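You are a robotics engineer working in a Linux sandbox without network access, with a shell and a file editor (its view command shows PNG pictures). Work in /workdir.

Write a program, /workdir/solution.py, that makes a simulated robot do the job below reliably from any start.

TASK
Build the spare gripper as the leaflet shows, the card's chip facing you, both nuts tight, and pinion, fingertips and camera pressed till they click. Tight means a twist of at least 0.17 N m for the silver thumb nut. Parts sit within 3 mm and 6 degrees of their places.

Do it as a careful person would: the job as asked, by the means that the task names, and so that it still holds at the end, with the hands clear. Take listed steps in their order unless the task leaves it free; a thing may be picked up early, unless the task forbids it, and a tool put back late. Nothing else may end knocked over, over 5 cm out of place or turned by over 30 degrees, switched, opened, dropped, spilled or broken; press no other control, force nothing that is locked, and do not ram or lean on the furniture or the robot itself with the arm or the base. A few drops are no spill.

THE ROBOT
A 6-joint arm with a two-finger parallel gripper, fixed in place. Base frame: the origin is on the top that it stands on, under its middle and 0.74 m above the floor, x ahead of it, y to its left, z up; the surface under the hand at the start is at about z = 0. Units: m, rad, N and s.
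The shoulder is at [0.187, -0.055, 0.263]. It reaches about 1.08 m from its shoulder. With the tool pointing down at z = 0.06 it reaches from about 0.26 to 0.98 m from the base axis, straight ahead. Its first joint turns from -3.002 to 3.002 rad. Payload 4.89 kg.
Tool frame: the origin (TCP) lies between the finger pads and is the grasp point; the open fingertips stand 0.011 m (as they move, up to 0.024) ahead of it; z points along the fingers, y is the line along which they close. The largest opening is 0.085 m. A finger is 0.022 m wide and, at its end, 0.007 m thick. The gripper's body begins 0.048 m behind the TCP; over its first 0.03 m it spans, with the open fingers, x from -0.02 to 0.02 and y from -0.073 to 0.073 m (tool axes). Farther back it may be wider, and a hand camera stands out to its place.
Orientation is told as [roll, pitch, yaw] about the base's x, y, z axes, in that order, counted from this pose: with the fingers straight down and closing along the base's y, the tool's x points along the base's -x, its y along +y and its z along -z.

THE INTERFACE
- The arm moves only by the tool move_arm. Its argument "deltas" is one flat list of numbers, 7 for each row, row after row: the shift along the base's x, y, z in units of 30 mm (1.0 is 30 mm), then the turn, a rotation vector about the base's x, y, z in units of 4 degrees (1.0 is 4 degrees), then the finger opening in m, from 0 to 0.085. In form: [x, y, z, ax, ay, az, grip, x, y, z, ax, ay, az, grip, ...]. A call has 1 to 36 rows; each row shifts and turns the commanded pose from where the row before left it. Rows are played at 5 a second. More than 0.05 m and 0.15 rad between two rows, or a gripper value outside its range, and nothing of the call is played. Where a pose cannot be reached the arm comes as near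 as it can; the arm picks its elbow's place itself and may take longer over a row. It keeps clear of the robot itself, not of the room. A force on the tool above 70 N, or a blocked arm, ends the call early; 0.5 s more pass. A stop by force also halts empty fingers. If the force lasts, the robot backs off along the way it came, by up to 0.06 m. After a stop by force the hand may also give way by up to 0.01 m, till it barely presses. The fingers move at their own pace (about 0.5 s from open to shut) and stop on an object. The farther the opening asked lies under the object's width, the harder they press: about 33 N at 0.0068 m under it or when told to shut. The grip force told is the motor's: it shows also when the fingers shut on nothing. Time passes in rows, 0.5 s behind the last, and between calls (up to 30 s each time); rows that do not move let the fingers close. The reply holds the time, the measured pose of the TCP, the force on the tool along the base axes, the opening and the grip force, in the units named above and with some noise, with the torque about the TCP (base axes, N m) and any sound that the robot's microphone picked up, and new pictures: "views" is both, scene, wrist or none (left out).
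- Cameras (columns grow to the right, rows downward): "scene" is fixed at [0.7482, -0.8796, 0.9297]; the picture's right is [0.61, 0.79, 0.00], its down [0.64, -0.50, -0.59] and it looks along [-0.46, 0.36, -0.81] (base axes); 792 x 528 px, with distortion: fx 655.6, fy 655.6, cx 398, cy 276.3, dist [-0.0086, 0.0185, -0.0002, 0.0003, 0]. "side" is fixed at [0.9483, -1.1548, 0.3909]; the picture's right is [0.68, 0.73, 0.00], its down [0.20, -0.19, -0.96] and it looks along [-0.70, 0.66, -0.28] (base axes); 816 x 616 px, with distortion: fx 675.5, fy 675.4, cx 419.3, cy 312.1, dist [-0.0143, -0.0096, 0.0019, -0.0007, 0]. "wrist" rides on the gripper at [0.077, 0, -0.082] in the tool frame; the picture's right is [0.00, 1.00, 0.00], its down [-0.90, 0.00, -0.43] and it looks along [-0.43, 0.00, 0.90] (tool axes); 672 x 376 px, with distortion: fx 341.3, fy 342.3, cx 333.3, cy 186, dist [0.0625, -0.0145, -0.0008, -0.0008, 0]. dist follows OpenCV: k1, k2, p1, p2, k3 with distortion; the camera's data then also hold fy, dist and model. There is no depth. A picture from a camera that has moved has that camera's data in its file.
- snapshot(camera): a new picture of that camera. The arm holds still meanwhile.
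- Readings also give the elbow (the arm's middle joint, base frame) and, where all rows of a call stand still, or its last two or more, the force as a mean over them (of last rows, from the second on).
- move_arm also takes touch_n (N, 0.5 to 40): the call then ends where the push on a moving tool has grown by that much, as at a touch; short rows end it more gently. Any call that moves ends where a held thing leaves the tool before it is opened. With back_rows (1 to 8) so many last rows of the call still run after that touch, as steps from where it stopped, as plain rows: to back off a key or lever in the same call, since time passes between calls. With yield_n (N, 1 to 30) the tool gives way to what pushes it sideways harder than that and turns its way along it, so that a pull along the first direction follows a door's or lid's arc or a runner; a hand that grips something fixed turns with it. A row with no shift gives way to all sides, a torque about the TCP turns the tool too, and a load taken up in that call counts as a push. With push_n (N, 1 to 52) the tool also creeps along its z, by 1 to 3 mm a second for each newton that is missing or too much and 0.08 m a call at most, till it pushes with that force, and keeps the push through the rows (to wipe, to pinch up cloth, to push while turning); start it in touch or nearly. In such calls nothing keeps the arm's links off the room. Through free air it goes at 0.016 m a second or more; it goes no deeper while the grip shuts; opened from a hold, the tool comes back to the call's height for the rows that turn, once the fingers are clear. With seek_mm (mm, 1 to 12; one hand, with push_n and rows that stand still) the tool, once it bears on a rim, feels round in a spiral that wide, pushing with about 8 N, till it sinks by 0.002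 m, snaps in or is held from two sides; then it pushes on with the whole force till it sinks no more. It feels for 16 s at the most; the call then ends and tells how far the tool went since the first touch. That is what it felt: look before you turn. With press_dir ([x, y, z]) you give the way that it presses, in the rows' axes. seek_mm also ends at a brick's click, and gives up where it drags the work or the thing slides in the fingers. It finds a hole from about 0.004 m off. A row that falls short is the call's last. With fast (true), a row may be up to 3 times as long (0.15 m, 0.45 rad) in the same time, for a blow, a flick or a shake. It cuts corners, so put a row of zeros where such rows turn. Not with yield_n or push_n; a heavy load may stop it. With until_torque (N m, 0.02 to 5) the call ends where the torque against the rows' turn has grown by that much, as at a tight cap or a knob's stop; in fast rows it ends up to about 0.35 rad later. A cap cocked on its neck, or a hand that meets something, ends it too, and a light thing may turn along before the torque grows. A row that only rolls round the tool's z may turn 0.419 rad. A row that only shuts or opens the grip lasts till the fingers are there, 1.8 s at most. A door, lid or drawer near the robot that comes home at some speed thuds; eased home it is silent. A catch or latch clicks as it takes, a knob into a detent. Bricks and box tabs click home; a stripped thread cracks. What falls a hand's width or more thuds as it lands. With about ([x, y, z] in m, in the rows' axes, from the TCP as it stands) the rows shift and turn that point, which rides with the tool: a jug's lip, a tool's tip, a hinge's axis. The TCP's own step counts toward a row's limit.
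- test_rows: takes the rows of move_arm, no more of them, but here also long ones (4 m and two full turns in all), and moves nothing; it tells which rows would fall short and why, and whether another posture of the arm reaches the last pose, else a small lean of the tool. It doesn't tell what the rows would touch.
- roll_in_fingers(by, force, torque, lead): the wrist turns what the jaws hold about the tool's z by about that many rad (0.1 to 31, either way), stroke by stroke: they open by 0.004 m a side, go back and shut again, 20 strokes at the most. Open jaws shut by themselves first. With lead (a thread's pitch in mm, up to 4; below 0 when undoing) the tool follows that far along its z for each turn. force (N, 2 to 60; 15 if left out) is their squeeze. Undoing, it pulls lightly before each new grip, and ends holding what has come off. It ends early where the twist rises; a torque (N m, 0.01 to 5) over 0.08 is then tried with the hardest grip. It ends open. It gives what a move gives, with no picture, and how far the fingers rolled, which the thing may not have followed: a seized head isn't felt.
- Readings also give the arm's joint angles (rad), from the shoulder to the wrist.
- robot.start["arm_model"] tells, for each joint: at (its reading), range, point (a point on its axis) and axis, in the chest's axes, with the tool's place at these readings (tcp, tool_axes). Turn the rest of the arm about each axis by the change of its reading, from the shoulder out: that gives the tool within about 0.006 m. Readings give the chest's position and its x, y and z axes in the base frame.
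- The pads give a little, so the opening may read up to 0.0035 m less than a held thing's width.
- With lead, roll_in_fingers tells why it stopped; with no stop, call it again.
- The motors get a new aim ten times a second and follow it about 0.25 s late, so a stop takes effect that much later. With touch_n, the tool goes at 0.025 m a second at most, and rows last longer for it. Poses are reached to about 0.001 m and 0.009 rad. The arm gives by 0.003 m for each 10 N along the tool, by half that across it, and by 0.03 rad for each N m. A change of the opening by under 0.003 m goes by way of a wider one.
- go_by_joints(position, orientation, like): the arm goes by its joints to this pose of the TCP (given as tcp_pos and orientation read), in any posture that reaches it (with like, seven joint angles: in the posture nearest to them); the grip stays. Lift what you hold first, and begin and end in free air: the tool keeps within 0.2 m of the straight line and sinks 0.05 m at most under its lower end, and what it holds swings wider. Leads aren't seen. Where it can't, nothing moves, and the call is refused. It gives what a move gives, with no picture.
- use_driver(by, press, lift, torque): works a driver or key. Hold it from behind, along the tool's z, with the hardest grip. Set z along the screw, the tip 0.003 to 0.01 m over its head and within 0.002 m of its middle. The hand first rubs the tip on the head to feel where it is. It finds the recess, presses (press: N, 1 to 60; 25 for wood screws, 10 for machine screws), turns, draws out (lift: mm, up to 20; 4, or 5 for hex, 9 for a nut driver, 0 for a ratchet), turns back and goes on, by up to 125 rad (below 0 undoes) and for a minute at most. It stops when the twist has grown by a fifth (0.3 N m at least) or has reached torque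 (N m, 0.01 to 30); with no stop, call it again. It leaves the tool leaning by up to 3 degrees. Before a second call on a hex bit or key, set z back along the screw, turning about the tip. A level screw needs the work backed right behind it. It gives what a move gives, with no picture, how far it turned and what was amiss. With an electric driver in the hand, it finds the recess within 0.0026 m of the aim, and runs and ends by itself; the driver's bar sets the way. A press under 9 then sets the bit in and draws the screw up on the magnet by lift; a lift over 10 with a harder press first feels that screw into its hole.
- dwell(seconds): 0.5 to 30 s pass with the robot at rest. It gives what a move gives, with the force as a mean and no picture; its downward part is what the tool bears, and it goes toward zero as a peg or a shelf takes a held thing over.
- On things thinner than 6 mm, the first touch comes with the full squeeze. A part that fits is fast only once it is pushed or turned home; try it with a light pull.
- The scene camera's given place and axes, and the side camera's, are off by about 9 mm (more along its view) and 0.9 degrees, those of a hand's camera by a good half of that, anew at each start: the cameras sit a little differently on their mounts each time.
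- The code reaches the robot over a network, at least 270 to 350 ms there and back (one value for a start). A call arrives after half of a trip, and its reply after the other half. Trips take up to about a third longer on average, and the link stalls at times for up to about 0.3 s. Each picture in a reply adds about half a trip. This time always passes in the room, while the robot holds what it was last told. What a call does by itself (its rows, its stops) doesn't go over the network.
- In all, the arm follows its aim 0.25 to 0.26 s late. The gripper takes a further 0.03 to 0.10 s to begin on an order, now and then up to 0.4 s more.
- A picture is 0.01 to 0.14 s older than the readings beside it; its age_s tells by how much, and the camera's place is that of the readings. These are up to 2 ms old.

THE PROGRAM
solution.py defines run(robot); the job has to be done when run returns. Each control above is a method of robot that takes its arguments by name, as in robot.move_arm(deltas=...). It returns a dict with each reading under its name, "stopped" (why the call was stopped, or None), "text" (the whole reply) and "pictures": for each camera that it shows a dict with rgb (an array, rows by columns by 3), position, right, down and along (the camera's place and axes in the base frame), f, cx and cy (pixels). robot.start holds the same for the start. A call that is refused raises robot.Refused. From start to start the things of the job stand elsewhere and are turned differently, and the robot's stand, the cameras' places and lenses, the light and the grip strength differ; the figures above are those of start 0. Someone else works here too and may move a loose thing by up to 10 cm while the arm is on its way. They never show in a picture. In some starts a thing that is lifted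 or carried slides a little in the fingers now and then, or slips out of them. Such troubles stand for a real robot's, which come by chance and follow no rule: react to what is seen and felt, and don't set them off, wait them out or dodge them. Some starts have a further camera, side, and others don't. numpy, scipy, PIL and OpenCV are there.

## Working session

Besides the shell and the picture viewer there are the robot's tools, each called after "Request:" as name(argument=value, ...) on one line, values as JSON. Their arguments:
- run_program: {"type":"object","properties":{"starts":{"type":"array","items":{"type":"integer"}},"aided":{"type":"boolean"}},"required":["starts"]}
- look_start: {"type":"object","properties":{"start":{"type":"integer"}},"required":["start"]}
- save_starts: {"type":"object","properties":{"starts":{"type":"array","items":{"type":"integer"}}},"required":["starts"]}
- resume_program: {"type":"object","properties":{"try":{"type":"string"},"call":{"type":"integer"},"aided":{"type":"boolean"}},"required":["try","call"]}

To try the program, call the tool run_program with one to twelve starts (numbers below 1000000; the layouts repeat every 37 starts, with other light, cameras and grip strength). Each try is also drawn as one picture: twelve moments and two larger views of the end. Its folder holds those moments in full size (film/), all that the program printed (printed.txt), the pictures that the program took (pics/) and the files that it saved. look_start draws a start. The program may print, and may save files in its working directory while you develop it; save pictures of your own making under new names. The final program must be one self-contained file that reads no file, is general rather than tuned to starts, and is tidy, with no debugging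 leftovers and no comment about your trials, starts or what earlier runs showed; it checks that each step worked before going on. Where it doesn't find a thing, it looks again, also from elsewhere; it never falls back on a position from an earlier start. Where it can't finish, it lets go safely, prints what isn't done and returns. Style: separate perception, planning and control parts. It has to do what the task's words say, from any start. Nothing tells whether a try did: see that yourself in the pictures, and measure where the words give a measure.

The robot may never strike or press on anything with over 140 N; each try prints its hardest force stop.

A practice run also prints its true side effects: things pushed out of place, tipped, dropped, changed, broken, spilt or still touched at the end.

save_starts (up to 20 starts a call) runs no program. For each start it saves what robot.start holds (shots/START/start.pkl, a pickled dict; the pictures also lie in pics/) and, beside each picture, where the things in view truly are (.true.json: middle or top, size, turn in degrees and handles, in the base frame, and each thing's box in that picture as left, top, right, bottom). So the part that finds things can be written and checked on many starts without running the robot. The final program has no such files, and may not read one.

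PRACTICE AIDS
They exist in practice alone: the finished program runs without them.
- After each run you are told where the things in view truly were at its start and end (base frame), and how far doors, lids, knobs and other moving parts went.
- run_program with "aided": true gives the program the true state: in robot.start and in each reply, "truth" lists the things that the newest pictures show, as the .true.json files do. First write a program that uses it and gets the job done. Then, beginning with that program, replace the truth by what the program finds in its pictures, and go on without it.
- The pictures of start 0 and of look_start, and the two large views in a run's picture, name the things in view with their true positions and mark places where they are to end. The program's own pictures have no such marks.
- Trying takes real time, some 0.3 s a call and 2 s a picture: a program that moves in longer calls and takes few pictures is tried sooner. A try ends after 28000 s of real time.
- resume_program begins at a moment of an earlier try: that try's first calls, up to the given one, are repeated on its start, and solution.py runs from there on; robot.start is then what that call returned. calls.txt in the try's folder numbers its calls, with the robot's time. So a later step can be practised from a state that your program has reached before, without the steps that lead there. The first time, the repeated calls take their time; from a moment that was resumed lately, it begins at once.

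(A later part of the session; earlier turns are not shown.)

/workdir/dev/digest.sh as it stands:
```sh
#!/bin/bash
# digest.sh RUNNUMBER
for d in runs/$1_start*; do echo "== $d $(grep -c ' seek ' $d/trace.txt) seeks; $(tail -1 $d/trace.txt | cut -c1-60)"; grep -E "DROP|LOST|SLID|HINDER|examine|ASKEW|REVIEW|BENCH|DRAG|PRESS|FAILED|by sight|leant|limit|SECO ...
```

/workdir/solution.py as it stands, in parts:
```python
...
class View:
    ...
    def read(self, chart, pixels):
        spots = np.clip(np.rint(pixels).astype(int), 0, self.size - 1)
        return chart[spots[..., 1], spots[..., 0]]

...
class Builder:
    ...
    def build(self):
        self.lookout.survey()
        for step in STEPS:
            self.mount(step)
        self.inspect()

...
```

```bash
cd /workdir && sed -n 1500,2090p solution.py
```

```text
        rolls = np.where(-tools[:, 2, 2] > np.cos(MOST_LEAN), abs(tools[:, 2, 1]), 1.0)
        return list(self.frames[rolls < min(rolls.min() + 0.1, 0.45)])

    def split_for(self, attitude):
        """Sites with those poses, one for each direction that is up in the part's frame."""
        groups = {}
        for frame in self.frames_for(attitude):
            groups.setdefault(tuple(frame[2, :3].round(1)), []).append(frame)
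        return [replace(self, frames=np.array(frames)) for frames in groups.values()]

    def floor_in(self, frame):
        return frame[2] - (0, 0, 0, self.floor)


def site_of(part, round_step):
    thickness = np.ptp(part.corners[:, 2])
    floor = max(0.0, lowest([part])) + min(MM, 0.2 * thickness - MM)
    return Site(part, part.frame @ np.array(symmetries(part.kind, round_step)), floor)


def free_poses(world, kind, rest):
    """A part at a free spot, just over the bench, resting in this way and turned all round."""
    spot, centred = world.free_spot(), shifted(rest, (0, 0, SET_DOWN_DROP) - apply(rest, kind.shape.middle) * (1, 1, 0))
    return [upright(*spot, 0, yaw) @ centred for yaw in np.arange(0, 360, 30) * DEG]


def bench_site(kind, frames):
    frames = np.array([frame @ turn for frame in frames for turn in symmetries(kind, np.pi)])
    return Site(Thing(kind, frames[0]), frames, 2 * MM)


def targets(world, step):
    """Where a part for the step may be set up: in its place, else where it can stand for a new grip."""
    kind, goal = step.kind, world.goal(step)
    sites = [Site(goal, goal.frame @ np.array(symmetries(kind)), goal.frame[2, 3] + step.reach * MM, step)]
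    if kind is CARD:
        sites.append(replace(sites[0], frames=sites[0].frames @ upright(0, 0, 0, np.pi)))
    if kind.stands:
        sites.append(bench_site(kind, free_poses(world, kind, np.eye(4))))
    return sites


@dataclass(eq=False)
class Stance:
    """The hand at a part, before it closes or after it has opened."""
    site: Site
    part: Thing
    grip: Grip
    opening: float
    merit: float

    @property
    def tool(self):
        return self.part.frame @ self.grip.tool


BEST_STANCE = 0.5


def reachable(model, world, site, grip):
    """The site's poses at which the arm can come down with this grip, each with a merit for the wrist's slack."""
    things, ceiling = world.things, world.ceiling
    for frame in site.frames_for(grip.tool):
        tool = frame @ grip.tool
        angles = model.solve(tool, things)
        high = overhead(tool, hand_at(tool, grip.width), ceiling)
        if angles is not None and model.solve(high, world.scenery) is not None:
            yield frame, -0.02 * angles[-1] ** 2


def stances(world, site, frames, grip, gaps):
    """The ways to put the hand round the part at these poses without touching anything, the best first."""
    others = site.part.apart_from(world.things)
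    enough = gaps[0] + 2 * MM
    found = []
    for (frame, slack), gap in itertools.product(frames, gaps):
        tool, opening = frame @ grip.tool, grip.width + 2 * gap
        jaws, palm = hand_at(tool, opening)
        if lowest([jaws]) < -MM or lowest([palm]) < 5 * MM:
            continue
        room = room_between([jaws, palm], others, min(enough, gap + 2 * MM))
        part = site.part.at(frame)
        if room > 0.3 * MM and lift_over([jaws, palm], others + [part], 0.0) == 0:
            found.append(Stance(site, part, grip, opening, BEST_STANCE * np.sqrt(room / enough) + slack))
    return sorted(found, key=lambda stance: -stance.merit)


def best_first(entries):
    """Yields results by merit. An entry is (merit, result), or (highest merit, function giving more entries)."""
    queue, order = [], itertools.count()
    while True:
        for merit, item in entries:
            heapq.heappush(queue, (-merit, next(order), item))
        if not queue:
            return
        item = heapq.heappop(queue)[2]
        entries = item() if callable(item) else ()
        if not callable(item):
            yield item


def transfers(model, world, parts, target, standard):
    """Stances for picking up one of the parts so that it can be put at the target, the best first."""
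    def with_grip(source, picks, puts, grip, merit):
        if room_between(hand_at(grip.tool, grip.width + 3 * MM), [Thing(grip.kind, np.eye(4))], MM) < 0.3 * MM:
            return []
        picks = stances(world, source, picks, grip, standard.gaps)[:4]
        puts = stances(world, target, puts, grip, (PUT_GAP,))[:1] if picks else []
        return [(merit + put.merit + pick.merit, pick) for put in puts for pick in picks]

    def with_attitude(source, grips, cost):
        picks = list(reachable(model, world, source, grips[0]))
        puts = list(reachable(model, world, target, grips[0])) if picks else []
        if not puts:
            return []
        best = 2 * BEST_STANCE + sum(max(slack for _, slack in frames) for frames in (picks, puts))
        return [(grip.merit - cost + best, partial(with_grip, source, picks, puts, grip, grip.merit - cost))
                for grip in grips[:standard.choices]]

    entries = []
    for part, pinch in itertools.product(parts, [pinch for pinch in PINCHES if pinch.kind is target.part.kind]):
        whole = site_of(part, np.pi if pinch.roll else 15 * DEG)
        for attitude, source in ((way, site) for way in pinch.attitudes() for site in whole.split_for(way)):
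            ends = [(site, frame) for site in (source, target) for frame in site.frames_for(attitude)[:1]]
            floors = [site.floor_in(frame) for site, frame in ends]
            grips = list(pinch.grips(attitude, floors, standard)) if len(ends) == 2 else []
            if grips:
                grips.sort(key=lambda grip: -grip.merit)
                leans = np.array([lean_of(frame @ attitude) for _, frame in ends])
                cost = (leans + leans ** 2).sum()
                entries.append((grips[0].merit - cost + 2 * BEST_STANCE, partial(with_attitude, source, grips, cost)))
    return best_first(entries)


def stopovers(model, world, step):
    """Yields where a part for the step may be laid down: so that it can be set up from there, else in any way."""
    kind = step.kind
    ways = [free_poses(world, kind, rest) for rest in sorted(kind.rests, key=slant_of)[1:]]

    def leading_to(ends):
        for frames in ways:
            useful = [frame for frame in frames for part in [Thing(kind, raised(frame, -SET_DOWN_DROP))]
                      if any(any(transfers(model, world, [part], end, BARE)) for end in ends)]
            if useful:
                yield bench_site(kind, useful)

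    yield from leading_to(targets(world, step))
    if kind is CARD:  # let go while it leans on its edge, it tips over onto its chip
        leaning = bench_site(kind, free_poses(world, kind, pose(turn=(20 * DEG, 0, 0))))
        yield leaning
        yield from leading_to([leaning])
    for frames in ways:
        yield bench_site(kind, frames)


def picks_for(model, world, step):
    """Stances for picking up a part for the step: to set it up if that can be, else to lay it down in a better way."""
    parts = [thing for thing in world.loose if thing.kind is step.kind]
    standards = (FIRM, BARE, CRAMPED) if step.kind.stands else (BARE, CRAMPED)
    for standard, site in itertools.product(standards, targets(world, step)):
        yield from transfers(model, world, parts, site, standard)
    for site in stopovers(model, world, step):
        for standard in (BARE, CRAMPED):
            yield from transfers(model, world, parts, site, standard)


def puts_for(model, world, step, grip, only_on_bench=False):
    """Stances for putting the step's part down as it is held, as far on its way as can be."""
    for site in itertools.chain(targets(world, step), stopovers(model, world, step)):
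        if not (only_on_bench and site.step):
            yield from stances(world, site, list(reachable(model, world, site, grip)), grip, (PUT_GAP,))[:4]


@dataclass
class Drag:
    """The shut fingers touch a part from above, and draw it along."""
    part: Thing
    tool: np.ndarray
    shift: np.ndarray


def drags(model, world, part):
    """Ways to draw a part into the open, the best first."""
    others, centre = part.apart_from(world.things), apply(part.frame, part.kind.shape.centre)
    outward = unit(np.r_[world.free_spot() - centre[:2], 0])
    rated = []
    for way in (upright(0, 0, 0, yaw)[:3, 0] for yaw in np.arange(0, 360, 30) * DEG):
        rooms = [room_between([part.at(shifted(part.frame, share * DRAG * way))], others, 0.02)
                 for share in (0, 0.15, 0.3, 0.6, 1)]
        if min(rooms) > min(0.0, rooms[0]) - MM:
            rated.append((rooms[-1] + 0.01 * way @ outward, way))
    attitudes = [tool_pose((0, 0, 0), yaw * DEG, lean * DEG) for lean in (0, -20, 20, -40, 40, -58, 58)
                 for yaw in range(0, 360, 30)]
    for _, way in sorted(rated, key=lambda entry: -entry[0])[:4]:
        for attitude, share in itertools.product(attitudes, (0, 0.6)):
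            aim = centre + share * ((part.corners - centre) @ way).max() * way
            tool = shifted(attitude, aim - apply(attitude, (0, 0, fingertip_lead(0.0))))
            tool = raised(tool, lift_over(hand_at(tool, 0.0), [part], 0.0))
            ends = [tool, shifted(tool, DRAG * way)]
            if all(model.solve(end, others) is not None and lift_over(hand_at(end, 0.0), others, 2 * MM) == 0
                   for end in ends):
                yield Drag(part, tool, DRAG * way)
# ======================================================================================
# Control: the arm
# ======================================================================================

OVERRUN = 0.04  # about how far the hand goes on after a part has left it
GIVE = np.array([0.15, 0.15, 0.3]) * MM  # how far each newton bends the downward tool aside


class Trouble(Exception):
    """The job can't be finished."""


class Hindered(Exception):
    """A move didn't get through, or a grip didn't take; it may be tried anew."""


class Lost(Exception):
    """A part is no longer where it was known to be; it should be near this place."""

    def __init__(self, place):
        super().__init__("a part has gone astray")
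        self.place = np.array(place)


class Arm:
    """Moves the arm by rows, and keeps track of the pose that those rows have commanded."""

    def __init__(self, robot, world):
        self.robot, self.world = robot, world
        self.reply = robot.start
        self.model = ArmModel(robot.start)
        self.aim = self.tool
        self.doubt = 1.0
        self.asked_opening = WIDE_OPEN
        self.held = None  # the grip on the part in the hand
        self.wary = False  # a move has been stopped, so loads are carried high
        self.fastened = False  # a nut was felt to get tight, or a catch heard to take and not to come loose

    @property
    def tool(self):
        turn = Rotation.from_euler("xyz", self.reply["orientation"]).as_rotvec()
        return pose(self.reply["tcp_pos"], turn) @ FINGERS_DOWN

    @property
    def opening(self):
        return self.reply["opening"]

    @property
    def force(self):
        return np.array(self.reply.get("mean force", self.reply["force"]))

    @property
    def stop(self):
        """Why the last call ended early, if it did."""
        return self.reply["stopped"] or ("a pose was out of reach" if "out of reach" in self.reply["text"] else "")

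    @property
    def part(self):
        return self.held.part_at(self.tool)

    def carried(self, tool):
        """The hand, and what it holds, at a pose."""
        if self.held:
            return hand_at(tool, self.held.width) + [self.held.part_at(tool)]
        return hand_at(tool, self.asked_opening)

    def _call(self, control, **arguments):
        try:
            self.reply = control(**arguments)
        except self.robot.Refused as refusal:
            raise Hindered(refusal) from None
        for line in self.reply["text"].splitlines():
            for sound in re.findall("snap|pop", line) if line.startswith("heard") else ():
                self.fastened = sound == "snap"

    def _deltas(self, poses):
        rows = [[*(end[:3, 3] - start[:3, 3]) / 0.03, *turn_between(start, end) / (4 * DEG), self.asked_opening]
                for start, end in zip([self.aim] + poses, poses)]
        return [float(number) for row in rows for number in row]

    def _track(self):
        """Brings the aim toward what the readings tell of it; they lie about half a millimetre apart."""
        load = self.force if norm(self.force) > 2.5 else np.zeros(3)
        error = self.tool[:3, 3] - GIVE * load - self.aim[:3, 3]
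        gain = 1.0 if norm(error) > 3 * MM else self.doubt / (self.doubt + 1)
        self.doubt = min(1.0, self.doubt * (1 - gain) + 0.15) if gain < 1 else 1.0
        self.aim = shifted(self.aim, gain * error)
        if norm(turn_between(self.aim, self.tool)) > 0.015:
            self.aim[:3, :3] = self.tool[:3, :3]

    def play(self, poses, still=0, picture=False, **options):
        """Runs through the poses, then stands for some rows. True if nothing stopped the arm."""
        start, poses = self.tool, list(poses)
        poses += [poses[-1] if poses else self.aim] * (still + picture)
        while poses:
            batch, poses = poses[:36], poses[36:]
            views = "wrist" if picture and not poses else "none"
            self._call(self.robot.move_arm, deltas=self._deltas(batch), views=views, **options)
            self.aim = batch[-1]
            if self.stop or "push_n" in options:
                self.doubt = 1e3
                break
        self._track()
        if self.held and (self.opening < 0.3 * self.held.width or "left the tool" in self.stop):
            back = start[:3, 3] - self.tool[:3, 3]
            place, self.held = self.part.middle + min(norm(back), OVERRUN) * unit(back), None
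            raise Lost(place)
        return not self.stop

    @property
    def stride(self):
        return 0.025 if self.held else 0.04

    def move(self, target, **options):
        return self.play(course([self.aim, target], 5 * MM if "touch_n" in options else self.stride), **options)

    def above(self, tool):
        """The pose over this one at which the hand is clear: with a load just so, else over everything."""
        if self.held and not self.wary:
            return overhead(tool, self.carried(tool), CARRY_LEVEL, self.world.things)
        return overhead(tool, self.carried(tool), self.world.ceiling, self.world.scenery)

    def rise(self, **options):
        if not self.move(self.above(self.aim), **options):
            raise Hindered(self.stop)

    def can_travel(self, target):
        """Asks the robot whether it could travel to the pose, and rise again a little nearer to its base."""
        across = crossing(self.model, self.world, self.aim, target, self.above)
        down = [blend(across[-1], target, share) for share in np.linspace(0, 1, 9)]
        inward = -5 * MM * unit(target[:3, 3] * (1, 1, 0))
        poses = across[::1 + len(across) // 16] + down + [shifted(tool, inward) for tool in down[::-1]]
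        try:
            return "fall short" not in self.robot.test_rows(deltas=self._deltas(poses))["text"]
        except self.robot.Refused:
            return False

    def travel(self, target, opening=None, **options):
        """Up, across and down to the target; empty fingers take the given opening once they are clear."""
        if opening is not None and self.above(self.aim)[2, 3] > self.aim[2, 3] + 0.01:
            self.rise()
        self.asked_opening = self.asked_opening if opening is None else opening
        across = crossing(self.model, self.world, self.aim, target, self.above)
        poses = [step for stops in ([self.aim, across[0]], across, [across[-1], target])
                 for step in course(stops, self.stride, softly=abs(stops[-1] - target).max() < 0.01)]
        if not self.play(poses, **options):
            raise Hindered(self.stop)

    def settle(self, target, point=(0, 0, 0), within=0.35 * MM):
        """Small moves till a point that rides with the tool is where the target would have it."""
        for _ in range(4):
            error = apply(target, point) - apply(self.tool, point)
            if norm(error[:2]) < within and abs(error[2]) < 0.7 * MM:
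                break
            if not self.play([shifted(self.aim, 0.75 * error)], touch_n=6):
                break

    def set_opening(self, opening, **options):
        self.asked_opening = float(np.clip(opening, 0.0, WIDE_OPEN))
        self.play([], still=3, **options)

    def let_go(self, gap):
        self.held = None
        self.set_opening(self.opening + 2 * gap)

    def lower(self, way, force):
        """Goes slowly down till it touches. True if it did."""
        return not self.play([raised(self.aim, -drop) for drop in np.arange(2 * MM, way + MM, 2 * MM)], touch_n=force)

    def push(self, force, poses=(), **options):
        """Pushes downward, standing or on its way through the poses. Returns how far the tool sank."""
        before = self.tool[2, 3]
        self.play(poses, still=5, push_n=force, press_dir=[0.0, 0.0, -1.0], **options)
        return before - self.tool[2, 3]

    def ease(self):
        """Takes the load off the tool without moving what it holds."""
        self.play([], still=3)
        for _ in range(4):
            if norm(self.force) < 1.8:
                break
            self.play([shifted(self.aim, 0.9 * GIVE * self.force)], still=3)

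    def screw(self, angle, torque, pitch_mm):
        """Turns what lies between the fingers along its thread, at most till the twist rises to the torque."""
        self._call(self.robot.roll_in_fingers, by=angle, force=15, torque=torque, lead=pitch_mm)
        self.asked_opening = min(WIDE_OPEN, self.opening)
        self.doubt = 1e3
        self._track()
        self.fastened = angle > 0 and "rose to the torque" in self.stop

    def picture(self):
        """The wrist camera's picture of this moment."""
        if "wrist" not in (self.reply.get("pictures") or {}):
            self.play([], picture=True)
        return self.reply["pictures"]["wrist"]


# ======================================================================================
# Control: taking the wrist camera to where it can see
# ======================================================================================

LOOSE = {COVER: 1, HOLDER: 1, FINGER: 2, MOTOR: 1, PINION: 1, SPACER: 2, STOP: 2, CAMERA: 1, TIP: 2, RACK: 2,
         NUT: 2, ROLLER: 2}
WORK_RADIUS = 0.5  # the kit lies this near to the housing
PLUMB = 25.5 * DEG  # with the tool leaning so, the wrist camera looks straight down
DOWNWARD = [(yaw * DEG, lean) for lean in (PLUMB, PLUMB / 2, 0) for yaw in (0, -180, -90)]
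ASLANT = [(yaw * DEG, lean) for lean in (0, PLUMB / 2) for yaw in (-90, -180, 0)]
# Points in the housing's frame from over which the whole work area is seen, and others between them.
STATIONS = [(-0.08, -0.28), (0.13, -0.33), (0.13, -0.11), (0.13, 0.11), (0.13, 0.33), (-0.04, 0.2)]
FURTHER_STATIONS = [(-0.08, 0.12), (0.03, 0.3), (0.12, 0.2), (0.16, 0), (0.1, -0.22), (0.03, -0.4), (-0.08, -0.15)]


class Lookout:
    """Takes pictures from fitting places, and tells the world what they show."""

    def __init__(self, arm, world, start):
        self.arm, self.world = arm, world
        scene = View(start["pictures"]["scene"])
        self.bench_middle = scene.points_at(scene.centre, 0.0)[0]
        self.mount = inverse(arm.tool) @ View(start["pictures"]["wrist"]).told
        self.correction = np.eye(4)
        self.first_views = []  # of the bare housing

    @property
    def work_area(self):
        return Zone(self.world.housing.middle, WORK_RADIUS)

    def look(self):
        picture = self.arm.picture()
        return View(picture, hand_at(self.arm.tool, self.arm.opening)[:1], self.correction)

    def look_in_hand(self):
        """The present view, in the tool's frame."""
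        view = View(self.arm.picture(), hand_at(np.eye(4), self.arm.opening)[:1])
        view.camera = self.mount @ self.correction
        return view

    def look_at_load(self):
        """Three views in the tool's frame, a little apart and clear of the work."""
        high, views = raised(self.arm.above(self.arm.aim), 0.01), []
        self.arm.move(high)
        for aside in (-5 * MM, 5 * MM, 0.0):
            self.arm.move(high @ pose((aside, aside, 0)), picture=True)
            views.append(self.look_in_hand())
        return views

    def look_at(self, target, distance, angles):
        """A list of one view of a point, with the first of the yaws and leans that the arm can take; or of none."""
        for tool in viewpoints(self.arm.model, self.mount, np.array(target), distance, angles, self.world.things):
            if self.arm.can_travel(tool):
                self.arm.travel(tool, WIDE_OPEN, picture=True)
                return [self.look()]
        return []

    def look_round(self, target, distance=0.19, leans=(-15 * DEG, 0, 15 * DEG)):
        """Views of a point from three sides, the side that is nearest for the wrist first."""
        sides = np.array([30, -80, -190]) * DEG + np.arctan2(target[1], target[0]) + 67 * DEG
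        backward = self.arm.model.spin(self.arm.aim, tool_pose(self.arm.aim[:3, 3], sides[1])) > 0
        return [view for side in (sides[::-1] if backward else sides) for view in self.look_at(
            target, distance, [(side + off * DEG, lean) for lean in leans for off in (0, -25, 25)])]

    def look_over(self, stations, angles):
        return [view for x, y in stations
                for view in self.look_at(apply(self.world.housing.frame, (x, y, 0)), 0.34, angles)]

    def calibrate(self, housing, views, reaches):
        """Fits the housing, and with it how the wrist camera really sits on its mount."""
        housing = fit(housing, views, self.world.loose, camera_freedom=CAMERA_PLAY, reaches=reaches)
        self.correction = inverse(views[0].told) @ views[0].camera
        return housing

    def find_housing(self):
        """Finds the housing, and returns views from all round it."""
        for shift in ((0, 0), (0, 0.25), (0, -0.25), (0.2, 0), (-0.15, 0), (0.1, 0.1), (0.1, -0.1)):
            views = self.look_at(self.bench_middle + (*shift, 0), 0.48, DOWNWARD)
            found = detect(HOUSING, views, [], Zone(self.bench_middle, 1.0), least=0.3)
            if not found:
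                continue
            housing = self.calibrate(found[0], views, (6, 4, 3, 2))
            for yaw, aside in ((0, -0.07), (0, 0.07), (-60, 0), (-120, 0), (-180, 0.05), (-240, 0)):
                views += self.look_at(apply(housing.frame, (0, aside, 0.055)), 0.215, [(yaw * DEG, 0)])
                housing = self.calibrate(housing, views, (25, 6, 3, 2))
            ways = [fit(housing.at(housing.frame @ upright(0, 0, 0, yaw)), views, reaches=(2,)) for yaw in (0, np.pi)]
            housing = self.calibrate(likeliest(ways, views), views, (3, 2, 1.5))
            if len(views) > 3 and support(housing, views) > 0.5:
                self.world.housing = housing
                return views
            self.correction = np.eye(4)
        raise Trouble("the housing was not found")

    def survey(self):
        """Finds the housing, the leaflet and the loose parts."""
        world = self.world
        near = self.first_views = self.find_housing()
        views = self.look_at(apply(world.housing.frame, (-0.17, -0.03, 0)), 0.5, DOWNWARD)
        world.leaflets = find_leaflet(views, world.housing)
        views += self.look_over(STATIONS, DOWNWARD)
        world.housing = self.calibrate(world.housing, near + views, (6, 4, 3, 2, 1.5, 1.5))
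        world.leaflets = find_leaflet(views, world.housing) or world.leaflets
        if not self.find_parts(views):
            views += self.look_over(FURTHER_STATIONS, ASLANT)
            self.find_parts(views)

    def find_parts(self, views):
        """Adds the parts that are still missing from the world. True if none is missing now."""
        world, complete = self.world, True
        for kind, count in LOOSE.items():
            missing = count - sum(thing.kind is kind for thing in world.loose)
            found = detect(kind, views, world.things, self.work_area, missing) if missing else []
            complete &= len(found) == missing
            world.loose += filled_holder(found[0], views, world.things) if found and kind is HOLDER else found
        return complete

    def search(self, kind, place):
        """Looks for a part that is not among the known ones, near a place first, and adds it to the world."""
        if not (kind in SLOTS and self.find_in_holder(kind)) and not any(map(self.examine, self.clues(kind, place))):
            raise Trouble(f"the {kind.name} was not found")

    def clues(self, kind, place):
        """Yields what may be a stray part, looking from ever more places."""
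        world, spot = self.world, np.array([place[0], place[1], 0.005])

        def on_bench(views, zone):
            self.review(views, Zone(zone.middle, 0.13))
            return filter(self.is_new, detect(kind, views, world.things, zone, 2, kind.rests, least=0.4))

        def askew(views, zone):
            return filter(self.is_new, detect_askew(kind, views, world.things, zone, 3))

        above = self.look_at(spot, 0.3, DOWNWARD)
        yield from on_bench(above, Zone(spot, 0.2))
        around = self.look_round(spot + (0, 0, 0.02), 0.24)
        yield from on_bench(around, Zone(spot, 0.2))
        yield from askew(above + around, Zone(spot, 0.13))
        yield from on_bench(self.look_over(STATIONS, DOWNWARD), self.work_area)
        middle = world.housing.middle
        yield from askew(self.look_at(middle, 0.24, DOWNWARD) + self.look_round(middle, 0.22), Zone(middle, 0.14))
        yield from on_bench(self.look_over(FURTHER_STATIONS, ASLANT), self.work_area)

    def is_new(self, part):
        """False for a feature of the housing that looks like the part."""
        housing = self.world.housing
        return housing.distance(part.middle[None])[0] > 0.015 or support(part, self.first_views, [housing]) < 0.35

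    def review(self, views, zone):
        """Takes a closer look at the loose parts in a zone that the views don't show where they were."""
        world = self.world
        for part in [thing for thing in world.loose if zone.holds(thing.middle) and thing.kind not in (HOLDER, *SLOTS)]:
            if support(fit(part, views, world.things), views, world.things, unseen=1.0) < 0.25:
                world.loose.remove(part)
                self.examine(part, 0.12)

    def find_in_holder(self, kind):
        """Adds the card or the bracket to the world if it stands in the holder, which may have been moved."""
        world = self.world
        holder = next((thing for thing in world.loose if thing.kind is HOLDER), None)
        place = (holder or world.housing).middle
        views = self.look_round(place + (0, 0, 0.02)) if holder else []
        if holder is None or support(fit(holder, views, world.things), views, world.things) < 0.4:
            inmates = [thing for thing in world.loose if holder and thing.kind in SLOTS and overlap(thing, holder)]
            world.loose = [thing for thing in world.loose if thing is not holder and thing not in inmates]
            self.search(HOLDER, place)
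            holder = world.loose[-1]
            world.loose += [in_slot(holder, inmate.kind) for inmate in inmates]
            views = self.look_round(holder.middle + (0, 0, 0.02))
        part = refit(in_slot(holder, kind), views, world.things)
        if support(part, views, world.things) < 0.35:
            return False
        world.loose.append(part)
        return True

    def examine(self, guess, radius=0.03):
        """Adds a part to the world as close views from all round show it. False if they don't bear it out."""
        kind, known, zone = guess.kind, self.world.things, Zone(guess.middle, radius)
        views = self.look_round(guess.middle)
        found = detect(kind, views, known, zone, 1, kind.rests, least=0.45)
        mark = support(found[0], views, known) if found else 0.0
        if mark < 0.7:
            found += [part for part in detect_askew(kind, views, known, zone)
                      if support(part, views, known) > max(0.53, mark + 0.12)]
        found = list(filter(self.is_new, found))[-1:]
        self.world.loose += [righted(part, views, known) for part in found]
        return bool(found)

# ======================================================================================
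# Control: the job
# ======================================================================================
```

```bash
cd /workdir && cat dev/build.py
```

```text
"""build.py final | dev [run_dir step_name] [-x experiment.py]"""
import sys,glob,pickle,re
a=sys.argv[1:]
src=''.join(open(f).read() for f in sorted(glob.glob('/workdir/src/*.py')))
if a[0]=='final':
    src=''.join(l for l in src.splitlines(True) if not l.rstrip().endswith('# DEV'))
else:
    src+=open('/workdir/dev/devtail.py').read()
    if '-x' in a:
        i=a.index('-x'); src+=open(a[i+1]).read()+'\n_EXPERIMENT=experiment\n'; a=a[:i]
    if len(a)>1:
        st=pickle.load(open(a[1]+'/dev.pkl','rb'))['states'][a[2]]; src+=f'\n_RESUME={st!r}\n'; print('resume at call',st['call'])
compile(src,'solution.py','exec'); open('/workdir/solution.py','w').write(src)
```

```bash
cd /workdir && python3 - <<'E'
p='dev/build.py'
s=open(p).read()
s=s.replace("src=''.join(open(f).read() for f in sorted(glob.glob('/workdir/src/*.py')))","src='\\n\\n\\n'.join(open(f).read().strip('\\n') for f in sorted(glob.glob('/workdir/src/*.py')))+'\\n'")
open(p,'w').write(s)
E
python3 dev/build.py final && grep -n -B3 '^# =====' solution.py | grep -v '^--' | awk 'NR<0' ; python3 -m pycodestyle --max-line-length=120 solution.py 2>&1 | head; python3 -m pyflakes solution.py 2>&1 | head -3; wc -l solution.py; python3 dev/build.py dev
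```

```text
python3.13: No module named pycodestyle
python3.13: No module named pyflakes
2476 solution.py
```

Request:
run_program(starts=[62,64,65,67,68,77])

```text
start 62: the program ran to its end; ended at 2134 s after 629 calls; force stops 0; side effects: none; picture: runs/034_start62/film.png
truly, at the start (base frame, m): gear motor middle [0.341, -0.61, 0.019], turned 79.0 degrees; teal cover plate middle [0.329, -0.729, 0.004], turned 78.0 degrees; blue spacer middle [0.458, -0.742, 0.006], turned 54.0 degrees; steel roller middle [0.259, -0.795, 0.005], turned 89.0 degrees; red end stop middle [0.473, -0.224, 0.007], turned 64.0 degrees; toothed rack middle [0.241, -0.685, 0.016], turned 78.0 degrees; orange finger middle [0.303, -0.376, 0.037], turned 101.0 degrees; blue spacer middle [0.447, -0.887, 0.006], turned 98.0 degrees; steel roller middle [0.329, -0.828, 0.005], turned 81.0 degrees; red end stop middle [0.372, -0.121, 0.007], turned 86.0 degrees; toothed rack middle [0.137, -0.73, 0.016], turned 107.0 degrees; orange finger middle [0.227, -0.242, 0.037], turned 62.0 degrees; green circuit card middle [0.146, -0.353, 0.031], turned 100.0 degrees; camera bracket middle [0.132, -0.279, 0.045], turned 100.0 degrees; brass pinion middle [0.427, -0.698, 0.005], turned 70.0 degrees; rubber fingertip middle [0.395, -0.359, 0.012], turned 57.0 degrees
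truly, at the end (base frame, m): gear motor middle [0.27, -0.49, 0.053], turned 63.0 degrees; teal cover plate middle [0.271, -0.49, 0.078], turned 90.0 degrees; blue spacer middle [0.271, -0.52, 0.068], turned 40.0 degrees; steel roller middle [0.238, -0.525, 0.067], turned 134.0 degrees; red end stop middle [0.27, -0.577, 0.069], turned 17.0 degrees; toothed rack middle [0.276, -0.5, 0.078], turned 90.0 degrees; orange finger middle [0.271, -0.428, 0.114], turned -90.0 degrees; blue spacer middle [0.27, -0.459, 0.068], turned 80.0 degrees; steel roller middle [0.302, -0.455, 0.067], turned 113.0 degrees; red end stop middle [0.27, -0.403, 0.069], turned 57.0 degrees; toothed rack middle [0.264, -0.48, 0.078], turned -91.0 degrees; orange finger middle [0.271, -0.552, 0.114], turned 90.0 degrees; green circuit card middle [0.217, -0.49, 0.057], turned 90.0 degrees; camera bracket middle [0.326, -0.49, 0.07], turned 90.0 degrees; brass pinion middle [0.27, -0.49, 0.068], turned 63.0 degrees; rubber fingertip middle [0.271, -0.545, 0.149], turned 90.0 degrees
The gripper is built.

start 64: the program ran to its end; ended at 1777 s after 512 calls; force stops 0; side effects: none; picture: runs/034_start64/film.png
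truly, at the start (base frame, m): gear motor middle [0.378, -0.599, 0.019], turned 129.0 degrees; teal cover plate middle [0.344, -0.74, 0.004], turned 60.0 degrees; blue spacer middle [0.427, -0.653, 0.006], turned 122.0 degrees; steel roller middle [0.302, -0.865, 0.005], turned 113.0 degrees; red end stop middle [0.431, -0.215, 0.007], turned 96.0 degrees; toothed rack middle [0.252, -0.697, 0.016], turned 96.0 degrees; orange finger middle [0.244, -0.364, 0.037], turned 100.0 degrees; blue spacer middle [0.434, -0.774, 0.006], turned 70.0 degrees; steel roller middle [0.346, -0.921, 0.005], turned 82.0 degrees; red end stop middle [0.323, -0.106, 0.007], turned 99.0 degrees; toothed rack middle [0.137, -0.685, 0.016], turned 106.0 degrees; orange finger middle [0.274, -0.279, 0.037], turned 68.0 degrees; green circuit card middle [0.169, -0.383, 0.031], turned 85.0 degrees; camera bracket middle [0.174, -0.308, 0.045], turned 85.0 degrees; brass pinion middle [0.452, -0.734, 0.005], turned 69.0 degrees; rubber fingertip middle [0.306, -0.345, 0.012], turned 119.0 degrees
truly, at the end (base frame, m): gear motor middle [0.27, -0.49, 0.053], turned 129.0 degrees; teal cover plate middle [0.269, -0.489, 0.078], turned 90.0 degrees; blue spacer middle [0.27, -0.46, 0.068], turned 107.0 degrees; steel roller middle [0.238, -0.525, 0.067], turned -176.0 degrees; red end stop middle [0.27, -0.577, 0.069], turned 50.0 degrees; toothed rack middle [0.264, -0.48, 0.078], turned -90.0 degrees; orange finger middle [0.271, -0.552, 0.114], turned 90.0 degrees; blue spacer middle [0.27, -0.52, 0.068], turned 54.0 degrees; steel roller middle [0.302, -0.455, 0.067], turned 129.0 degrees; red end stop middle [0.27, -0.403, 0.069], turned 68.0 degrees; toothed rack middle [0.276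, -0.5, 0.078], turned 90.0 degrees; orange finger middle [0.27, -0.428, 0.114], turned -90.0 degrees; green circuit card middle [0.217, -0.49, 0.057], turned 89.0 degrees; camera bracket middle [0.326, -0.49, 0.07], turned 90.0 degrees; brass pinion middle [0.27, -0.49, 0.068], turned 57.0 degrees; rubber fingertip middle [0.271, -0.545, 0.149], turned -90.0 degrees
The gripper is built.

start 65: the program ran to its end; ended at 1674 s after 485 calls; force stops 0; side effects: none; picture: runs/034_start65/film.png
truly, at the start (base frame, m): gear motor middle [0.322, -0.618, 0.019], turned 114.0 degrees; teal cover plate middle [0.325, -0.713, 0.004], turned 62.0 degrees; blue spacer middle [0.419, -0.798, 0.006], turned 89.0 degrees; steel roller middle [0.319, -0.795, 0.005], turned 101.0 degrees; red end stop middle [0.442, -0.17, 0.007], turned 73.0 degrees; toothed rack middle [0.246, -0.735, 0.016], turned 90.0 degrees; orange finger middle [0.259, -0.355, 0.037], turned 81.0 degrees; blue spacer middle [0.376, -0.904, 0.006], turned 64.0 degrees; steel roller middle [0.274, -0.868, 0.005], turned 82.0 degrees; red end stop middle [0.311, -0.108, 0.007], turned 108.0 degrees; toothed rack middle [0.11, -0.66, 0.016], turned 93.0 degrees; orange finger middle [0.218, -0.38, 0.037], turned 81.0 degrees; green circuit card middle [0.166, -0.298, 0.031], turned 72.0 degrees; camera bracket middle [0.188, -0.226, 0.045], turned 72.0 degrees; brass pinion middle [0.427, -0.721, 0.005], turned 104.0 degrees; rubber fingertip middle [0.338, -0.373, 0.012], turned 118.0 degrees
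truly, at the end (base frame, m): gear motor middle [0.27, -0.49, 0.053], turned 114.0 degrees; teal cover plate middle [0.27, -0.491, 0.078], turned 90.0 degrees; blue spacer middle [0.27, -0.521, 0.068], turned 73.0 degrees; steel roller middle [0.302, -0.455, 0.067], turned 131.0 degrees; red end stop middle [0.27, -0.577, 0.069], turned 28.0 degrees; toothed rack middle [0.276, -0.5, 0.078], turned 90.0 degrees; orange finger middle [0.271, -0.551, 0.114], turned 90.0 degrees; blue spacer middle [0.27, -0.46, 0.068], turned 48.0 degrees; steel roller middle [0.238, -0.525, 0.067], turned 125.0 degrees; red end stop middle [0.27, -0.403, 0.069], turned 93.0 degrees; toothed rack middle [0.264, -0.48, 0.078], turned -90.0 degrees; orange finger middle [0.27, -0.429, 0.114], turned -90.0 degrees; green circuit card middle [0.217, -0.49, 0.057], turned 90.0 degrees; camera bracket middle [0.326, -0.49, 0.07], turned 90.0 degrees; brass pinion middle [0.27, -0.49, 0.068], turned 98.0 degrees; rubber fingertip middle [0.27, -0.436, 0.149], turned -90.0 degrees
The gripper is built.

start 67: the program ran to its end; ended at 1912 s after 555 calls; force stops 0; side effects: none; picture: runs/034_start67/film.png
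truly, at the start (base frame, m): gear motor middle [0.405, -0.623, 0.019], turned 119.0 degrees; teal cover plate middle [0.341, -0.657, 0.004], turned 87.0 degrees; blue spacer middle [0.457, -0.738, 0.006], turned 99.0 degrees; steel roller middle [0.348, -0.815, 0.005], turned 129.0 degrees; red end stop middle [0.414, -0.179, 0.007], turned 110.0 degrees; toothed rack middle [0.248, -0.717, 0.016], turned 82.0 degrees; orange finger middle [0.347, -0.384, 0.037], turned 57.0 degrees; blue spacer middle [0.417, -0.76, 0.006], turned 51.0 degrees; steel roller middle [0.325, -0.765, 0.005], turned 113.0 degrees; red end stop middle [0.39, -0.08, 0.007], turned 58.0 degrees; toothed rack middle [0.1, -0.756, 0.016], turned 108.0 degrees; orange finger middle [0.313, -0.202, 0.037], turned 96.0 degrees; green circuit card middle [0.192, -0.299, 0.031], turned 87.0 degrees; camera bracket middle [0.195, -0.224, 0.045], turned 87.0 degrees; brass pinion middle [0.457, -0.632, 0.005], turned 117.0 degrees; rubber fingertip middle [0.317, -0.32, 0.012], turned 65.0 degrees
truly, at the end (base frame, m): gear motor middle [0.27, -0.49, 0.053], turned 119.0 degrees; teal cover plate middle [0.27, -0.49, 0.078], turned 90.0 degrees; blue spacer middle [0.27, -0.52, 0.068], turned 70.0 degrees; steel roller middle [0.238, -0.525, 0.067], turned 158.0 degrees; red end stop middle [0.27, -0.577, 0.069], turned 66.0 degrees; toothed rack middle [0.276, -0.5, 0.078], turned 90.0 degrees; orange finger middle [0.269, -0.429, 0.114], turned -90.0 degrees; blue spacer middle [0.27, -0.46, 0.068], turned 35.0 degrees; steel roller middle [0.302, -0.455, 0.067], turned 144.0 degrees; red end stop middle [0.27, -0.403, 0.069], turned -12.0 degrees; toothed rack middle [0.264, -0.481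, 0.078], turned -90.0 degrees; orange finger middle [0.269, -0.552, 0.114], turned 90.0 degrees; green circuit card middle [0.217, -0.49, 0.057], turned 90.0 degrees; camera bracket middle [0.326, -0.49, 0.07], turned 90.0 degrees; brass pinion middle [0.27, -0.49, 0.068], turned 115.0 degrees; rubber fingertip middle [0.269, -0.436, 0.149], turned 90.0 degrees
The gripper is built.

start 68: the program ran to its end; ended at 2021 s after 532 calls; force stops 0; side effects: none; picture: runs/034_start68/film.png
truly, at the start (base frame, m): gear motor middle [0.422, -0.648, 0.019], turned 72.0 degrees; teal cover plate middle [0.331, -0.735, 0.004], turned 104.0 degrees; blue spacer middle [0.316, -0.863, 0.006], turned 81.0 degrees; steel roller middle [0.248, -0.831, 0.005], turned 63.0 degrees; red end stop middle [0.297, -0.164, 0.007], turned 80.0 degrees; toothed rack middle [0.253, -0.719, 0.016], turned 95.0 degrees; orange finger middle [0.242, -0.353, 0.037], turned 116.0 degrees; blue spacer middle [0.362, -0.844, 0.006], turned 67.0 degrees; steel roller middle [0.222, -0.913, 0.005], turned 127.0 degrees; red end stop middle [0.473, -0.155, 0.007], turned 110.0 degrees; toothed rack middle [0.155, -0.739, 0.016], turned 81.0 degrees; orange finger middle [0.261, -0.283, 0.037], turned 62.0 degrees; green circuit card middle [0.151, -0.409, 0.031], turned 90.0 degrees; camera bracket middle [0.15, -0.334, 0.045], turned 90.0 degrees; brass pinion middle [0.359, -0.603, 0.005], turned 101.0 degrees; rubber fingertip middle [0.397, -0.374, 0.012], turned 101.0 degrees
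truly, at the end (base frame, m): gear motor middle [0.27, -0.49, 0.053], turned 72.0 degrees; teal cover plate middle [0.27, -0.489, 0.078], turned 90.0 degrees; blue spacer middle [0.271, -0.46, 0.068], turned 137.0 degrees; steel roller middle [0.238, -0.525, 0.067], turned 108.0 degrees; red end stop middle [0.27, -0.403, 0.069], turned 65.0 degrees; toothed rack middle [0.264, -0.481, 0.078], turned -90.0 degrees; orange finger middle [0.27, -0.552, 0.114], turned 90.0 degrees; blue spacer middle [0.27, -0.52, 0.068], turned 51.0 degrees; steel roller middle [0.302, -0.455, 0.067], turned -84.0 degrees; red end stop middle [0.27, -0.577, 0.069], turned 86.0 degrees; toothed rack middle [0.276, -0.5, 0.078], turned 90.0 degrees; orange finger middle [0.27, -0.429, 0.114], turned -90.0 degrees; green circuit card middle [0.217, -0.49, 0.057], turned 90.0 degrees; camera bracket middle [0.326, -0.49, 0.07], turned 90.0 degrees; brass pinion middle [0.27, -0.49, 0.068], turned 107.0 degrees; rubber fingertip middle [0.27, -0.545, 0.149], turned 90.0 degrees
The gripper is built.

start 77: the program ran to its end; ended at 2268 s after 663 calls; force stops 0; side effects: none; picture: runs/034_start77/film.png
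truly, at the start (base frame, m): gear motor middle [0.465, -0.66, 0.018], turned 93.0 degrees; teal cover plate middle [0.345, -0.738, 0.004], turned 92.0 degrees; blue spacer middle [0.354, -0.865, 0.006], turned 121.0 degrees; steel roller middle [0.243, -0.869, 0.004], turned 119.0 degrees; red end stop middle [0.409, -0.305, 0.007], turned 105.0 degrees; toothed rack middle [0.252, -0.757, 0.015], turned 72.0 degrees; orange finger middle [0.251, -0.318, 0.036], turned 58.0 degrees; blue spacer middle [0.457, -0.762, 0.006], turned 79.0 degrees; steel roller middle [0.226, -0.932, 0.004], turned 92.0 degrees; red end stop middle [0.332, -0.136, 0.007], turned 53.0 degrees; toothed rack middle [0.04, -0.781, 0.015], turned 91.0 degrees; orange finger middle [0.269, -0.229, 0.036], turned 112.0 degrees; green circuit card middle [0.193, -0.308, 0.031], turned 94.0 degrees; camera bracket middle [0.186, -0.233, 0.044], turned 94.0 degrees; brass pinion middle [0.419, -0.607, 0.004], turned 70.0 degrees; rubber fingertip middle [0.361, -0.302, 0.012], turned 112.0 degrees
truly, at the end (base frame, m): gear motor middle [0.27, -0.49, 0.052], turned 92.0 degrees; teal cover plate middle [0.271, -0.49, 0.078], turned 90.0 degrees; blue spacer middle [0.271, -0.52, 0.068], turned 106.0 degrees; steel roller middle [0.238, -0.525, 0.066], turned 165.0 degrees; red end stop middle [0.27, -0.403, 0.069], turned 60.0 degrees; toothed rack middle [0.276, -0.499, 0.077], turned 90.0 degrees; orange finger middle [0.27, -0.429, 0.113], turned -90.0 degrees; blue spacer middle [0.27, -0.46, 0.068], turned 61.0 degrees; steel roller middle [0.302, -0.455, 0.066], turned 138.0 degrees; red end stop middle [0.27, -0.577, 0.069], turned 22.0 degrees; toothed rack middle [0.264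, -0.481, 0.077], turned -90.0 degrees; orange finger middle [0.27, -0.551, 0.113], turned 91.0 degrees; green circuit card middle [0.217, -0.49, 0.057], turned 90.0 degrees; camera bracket middle [0.326, -0.49, 0.07], turned 90.0 degrees; brass pinion middle [0.27, -0.49, 0.068], turned 64.0 degrees; rubber fingertip middle [0.27, -0.544, 0.149], turned 91.0 degrees
The gripper is built.
```

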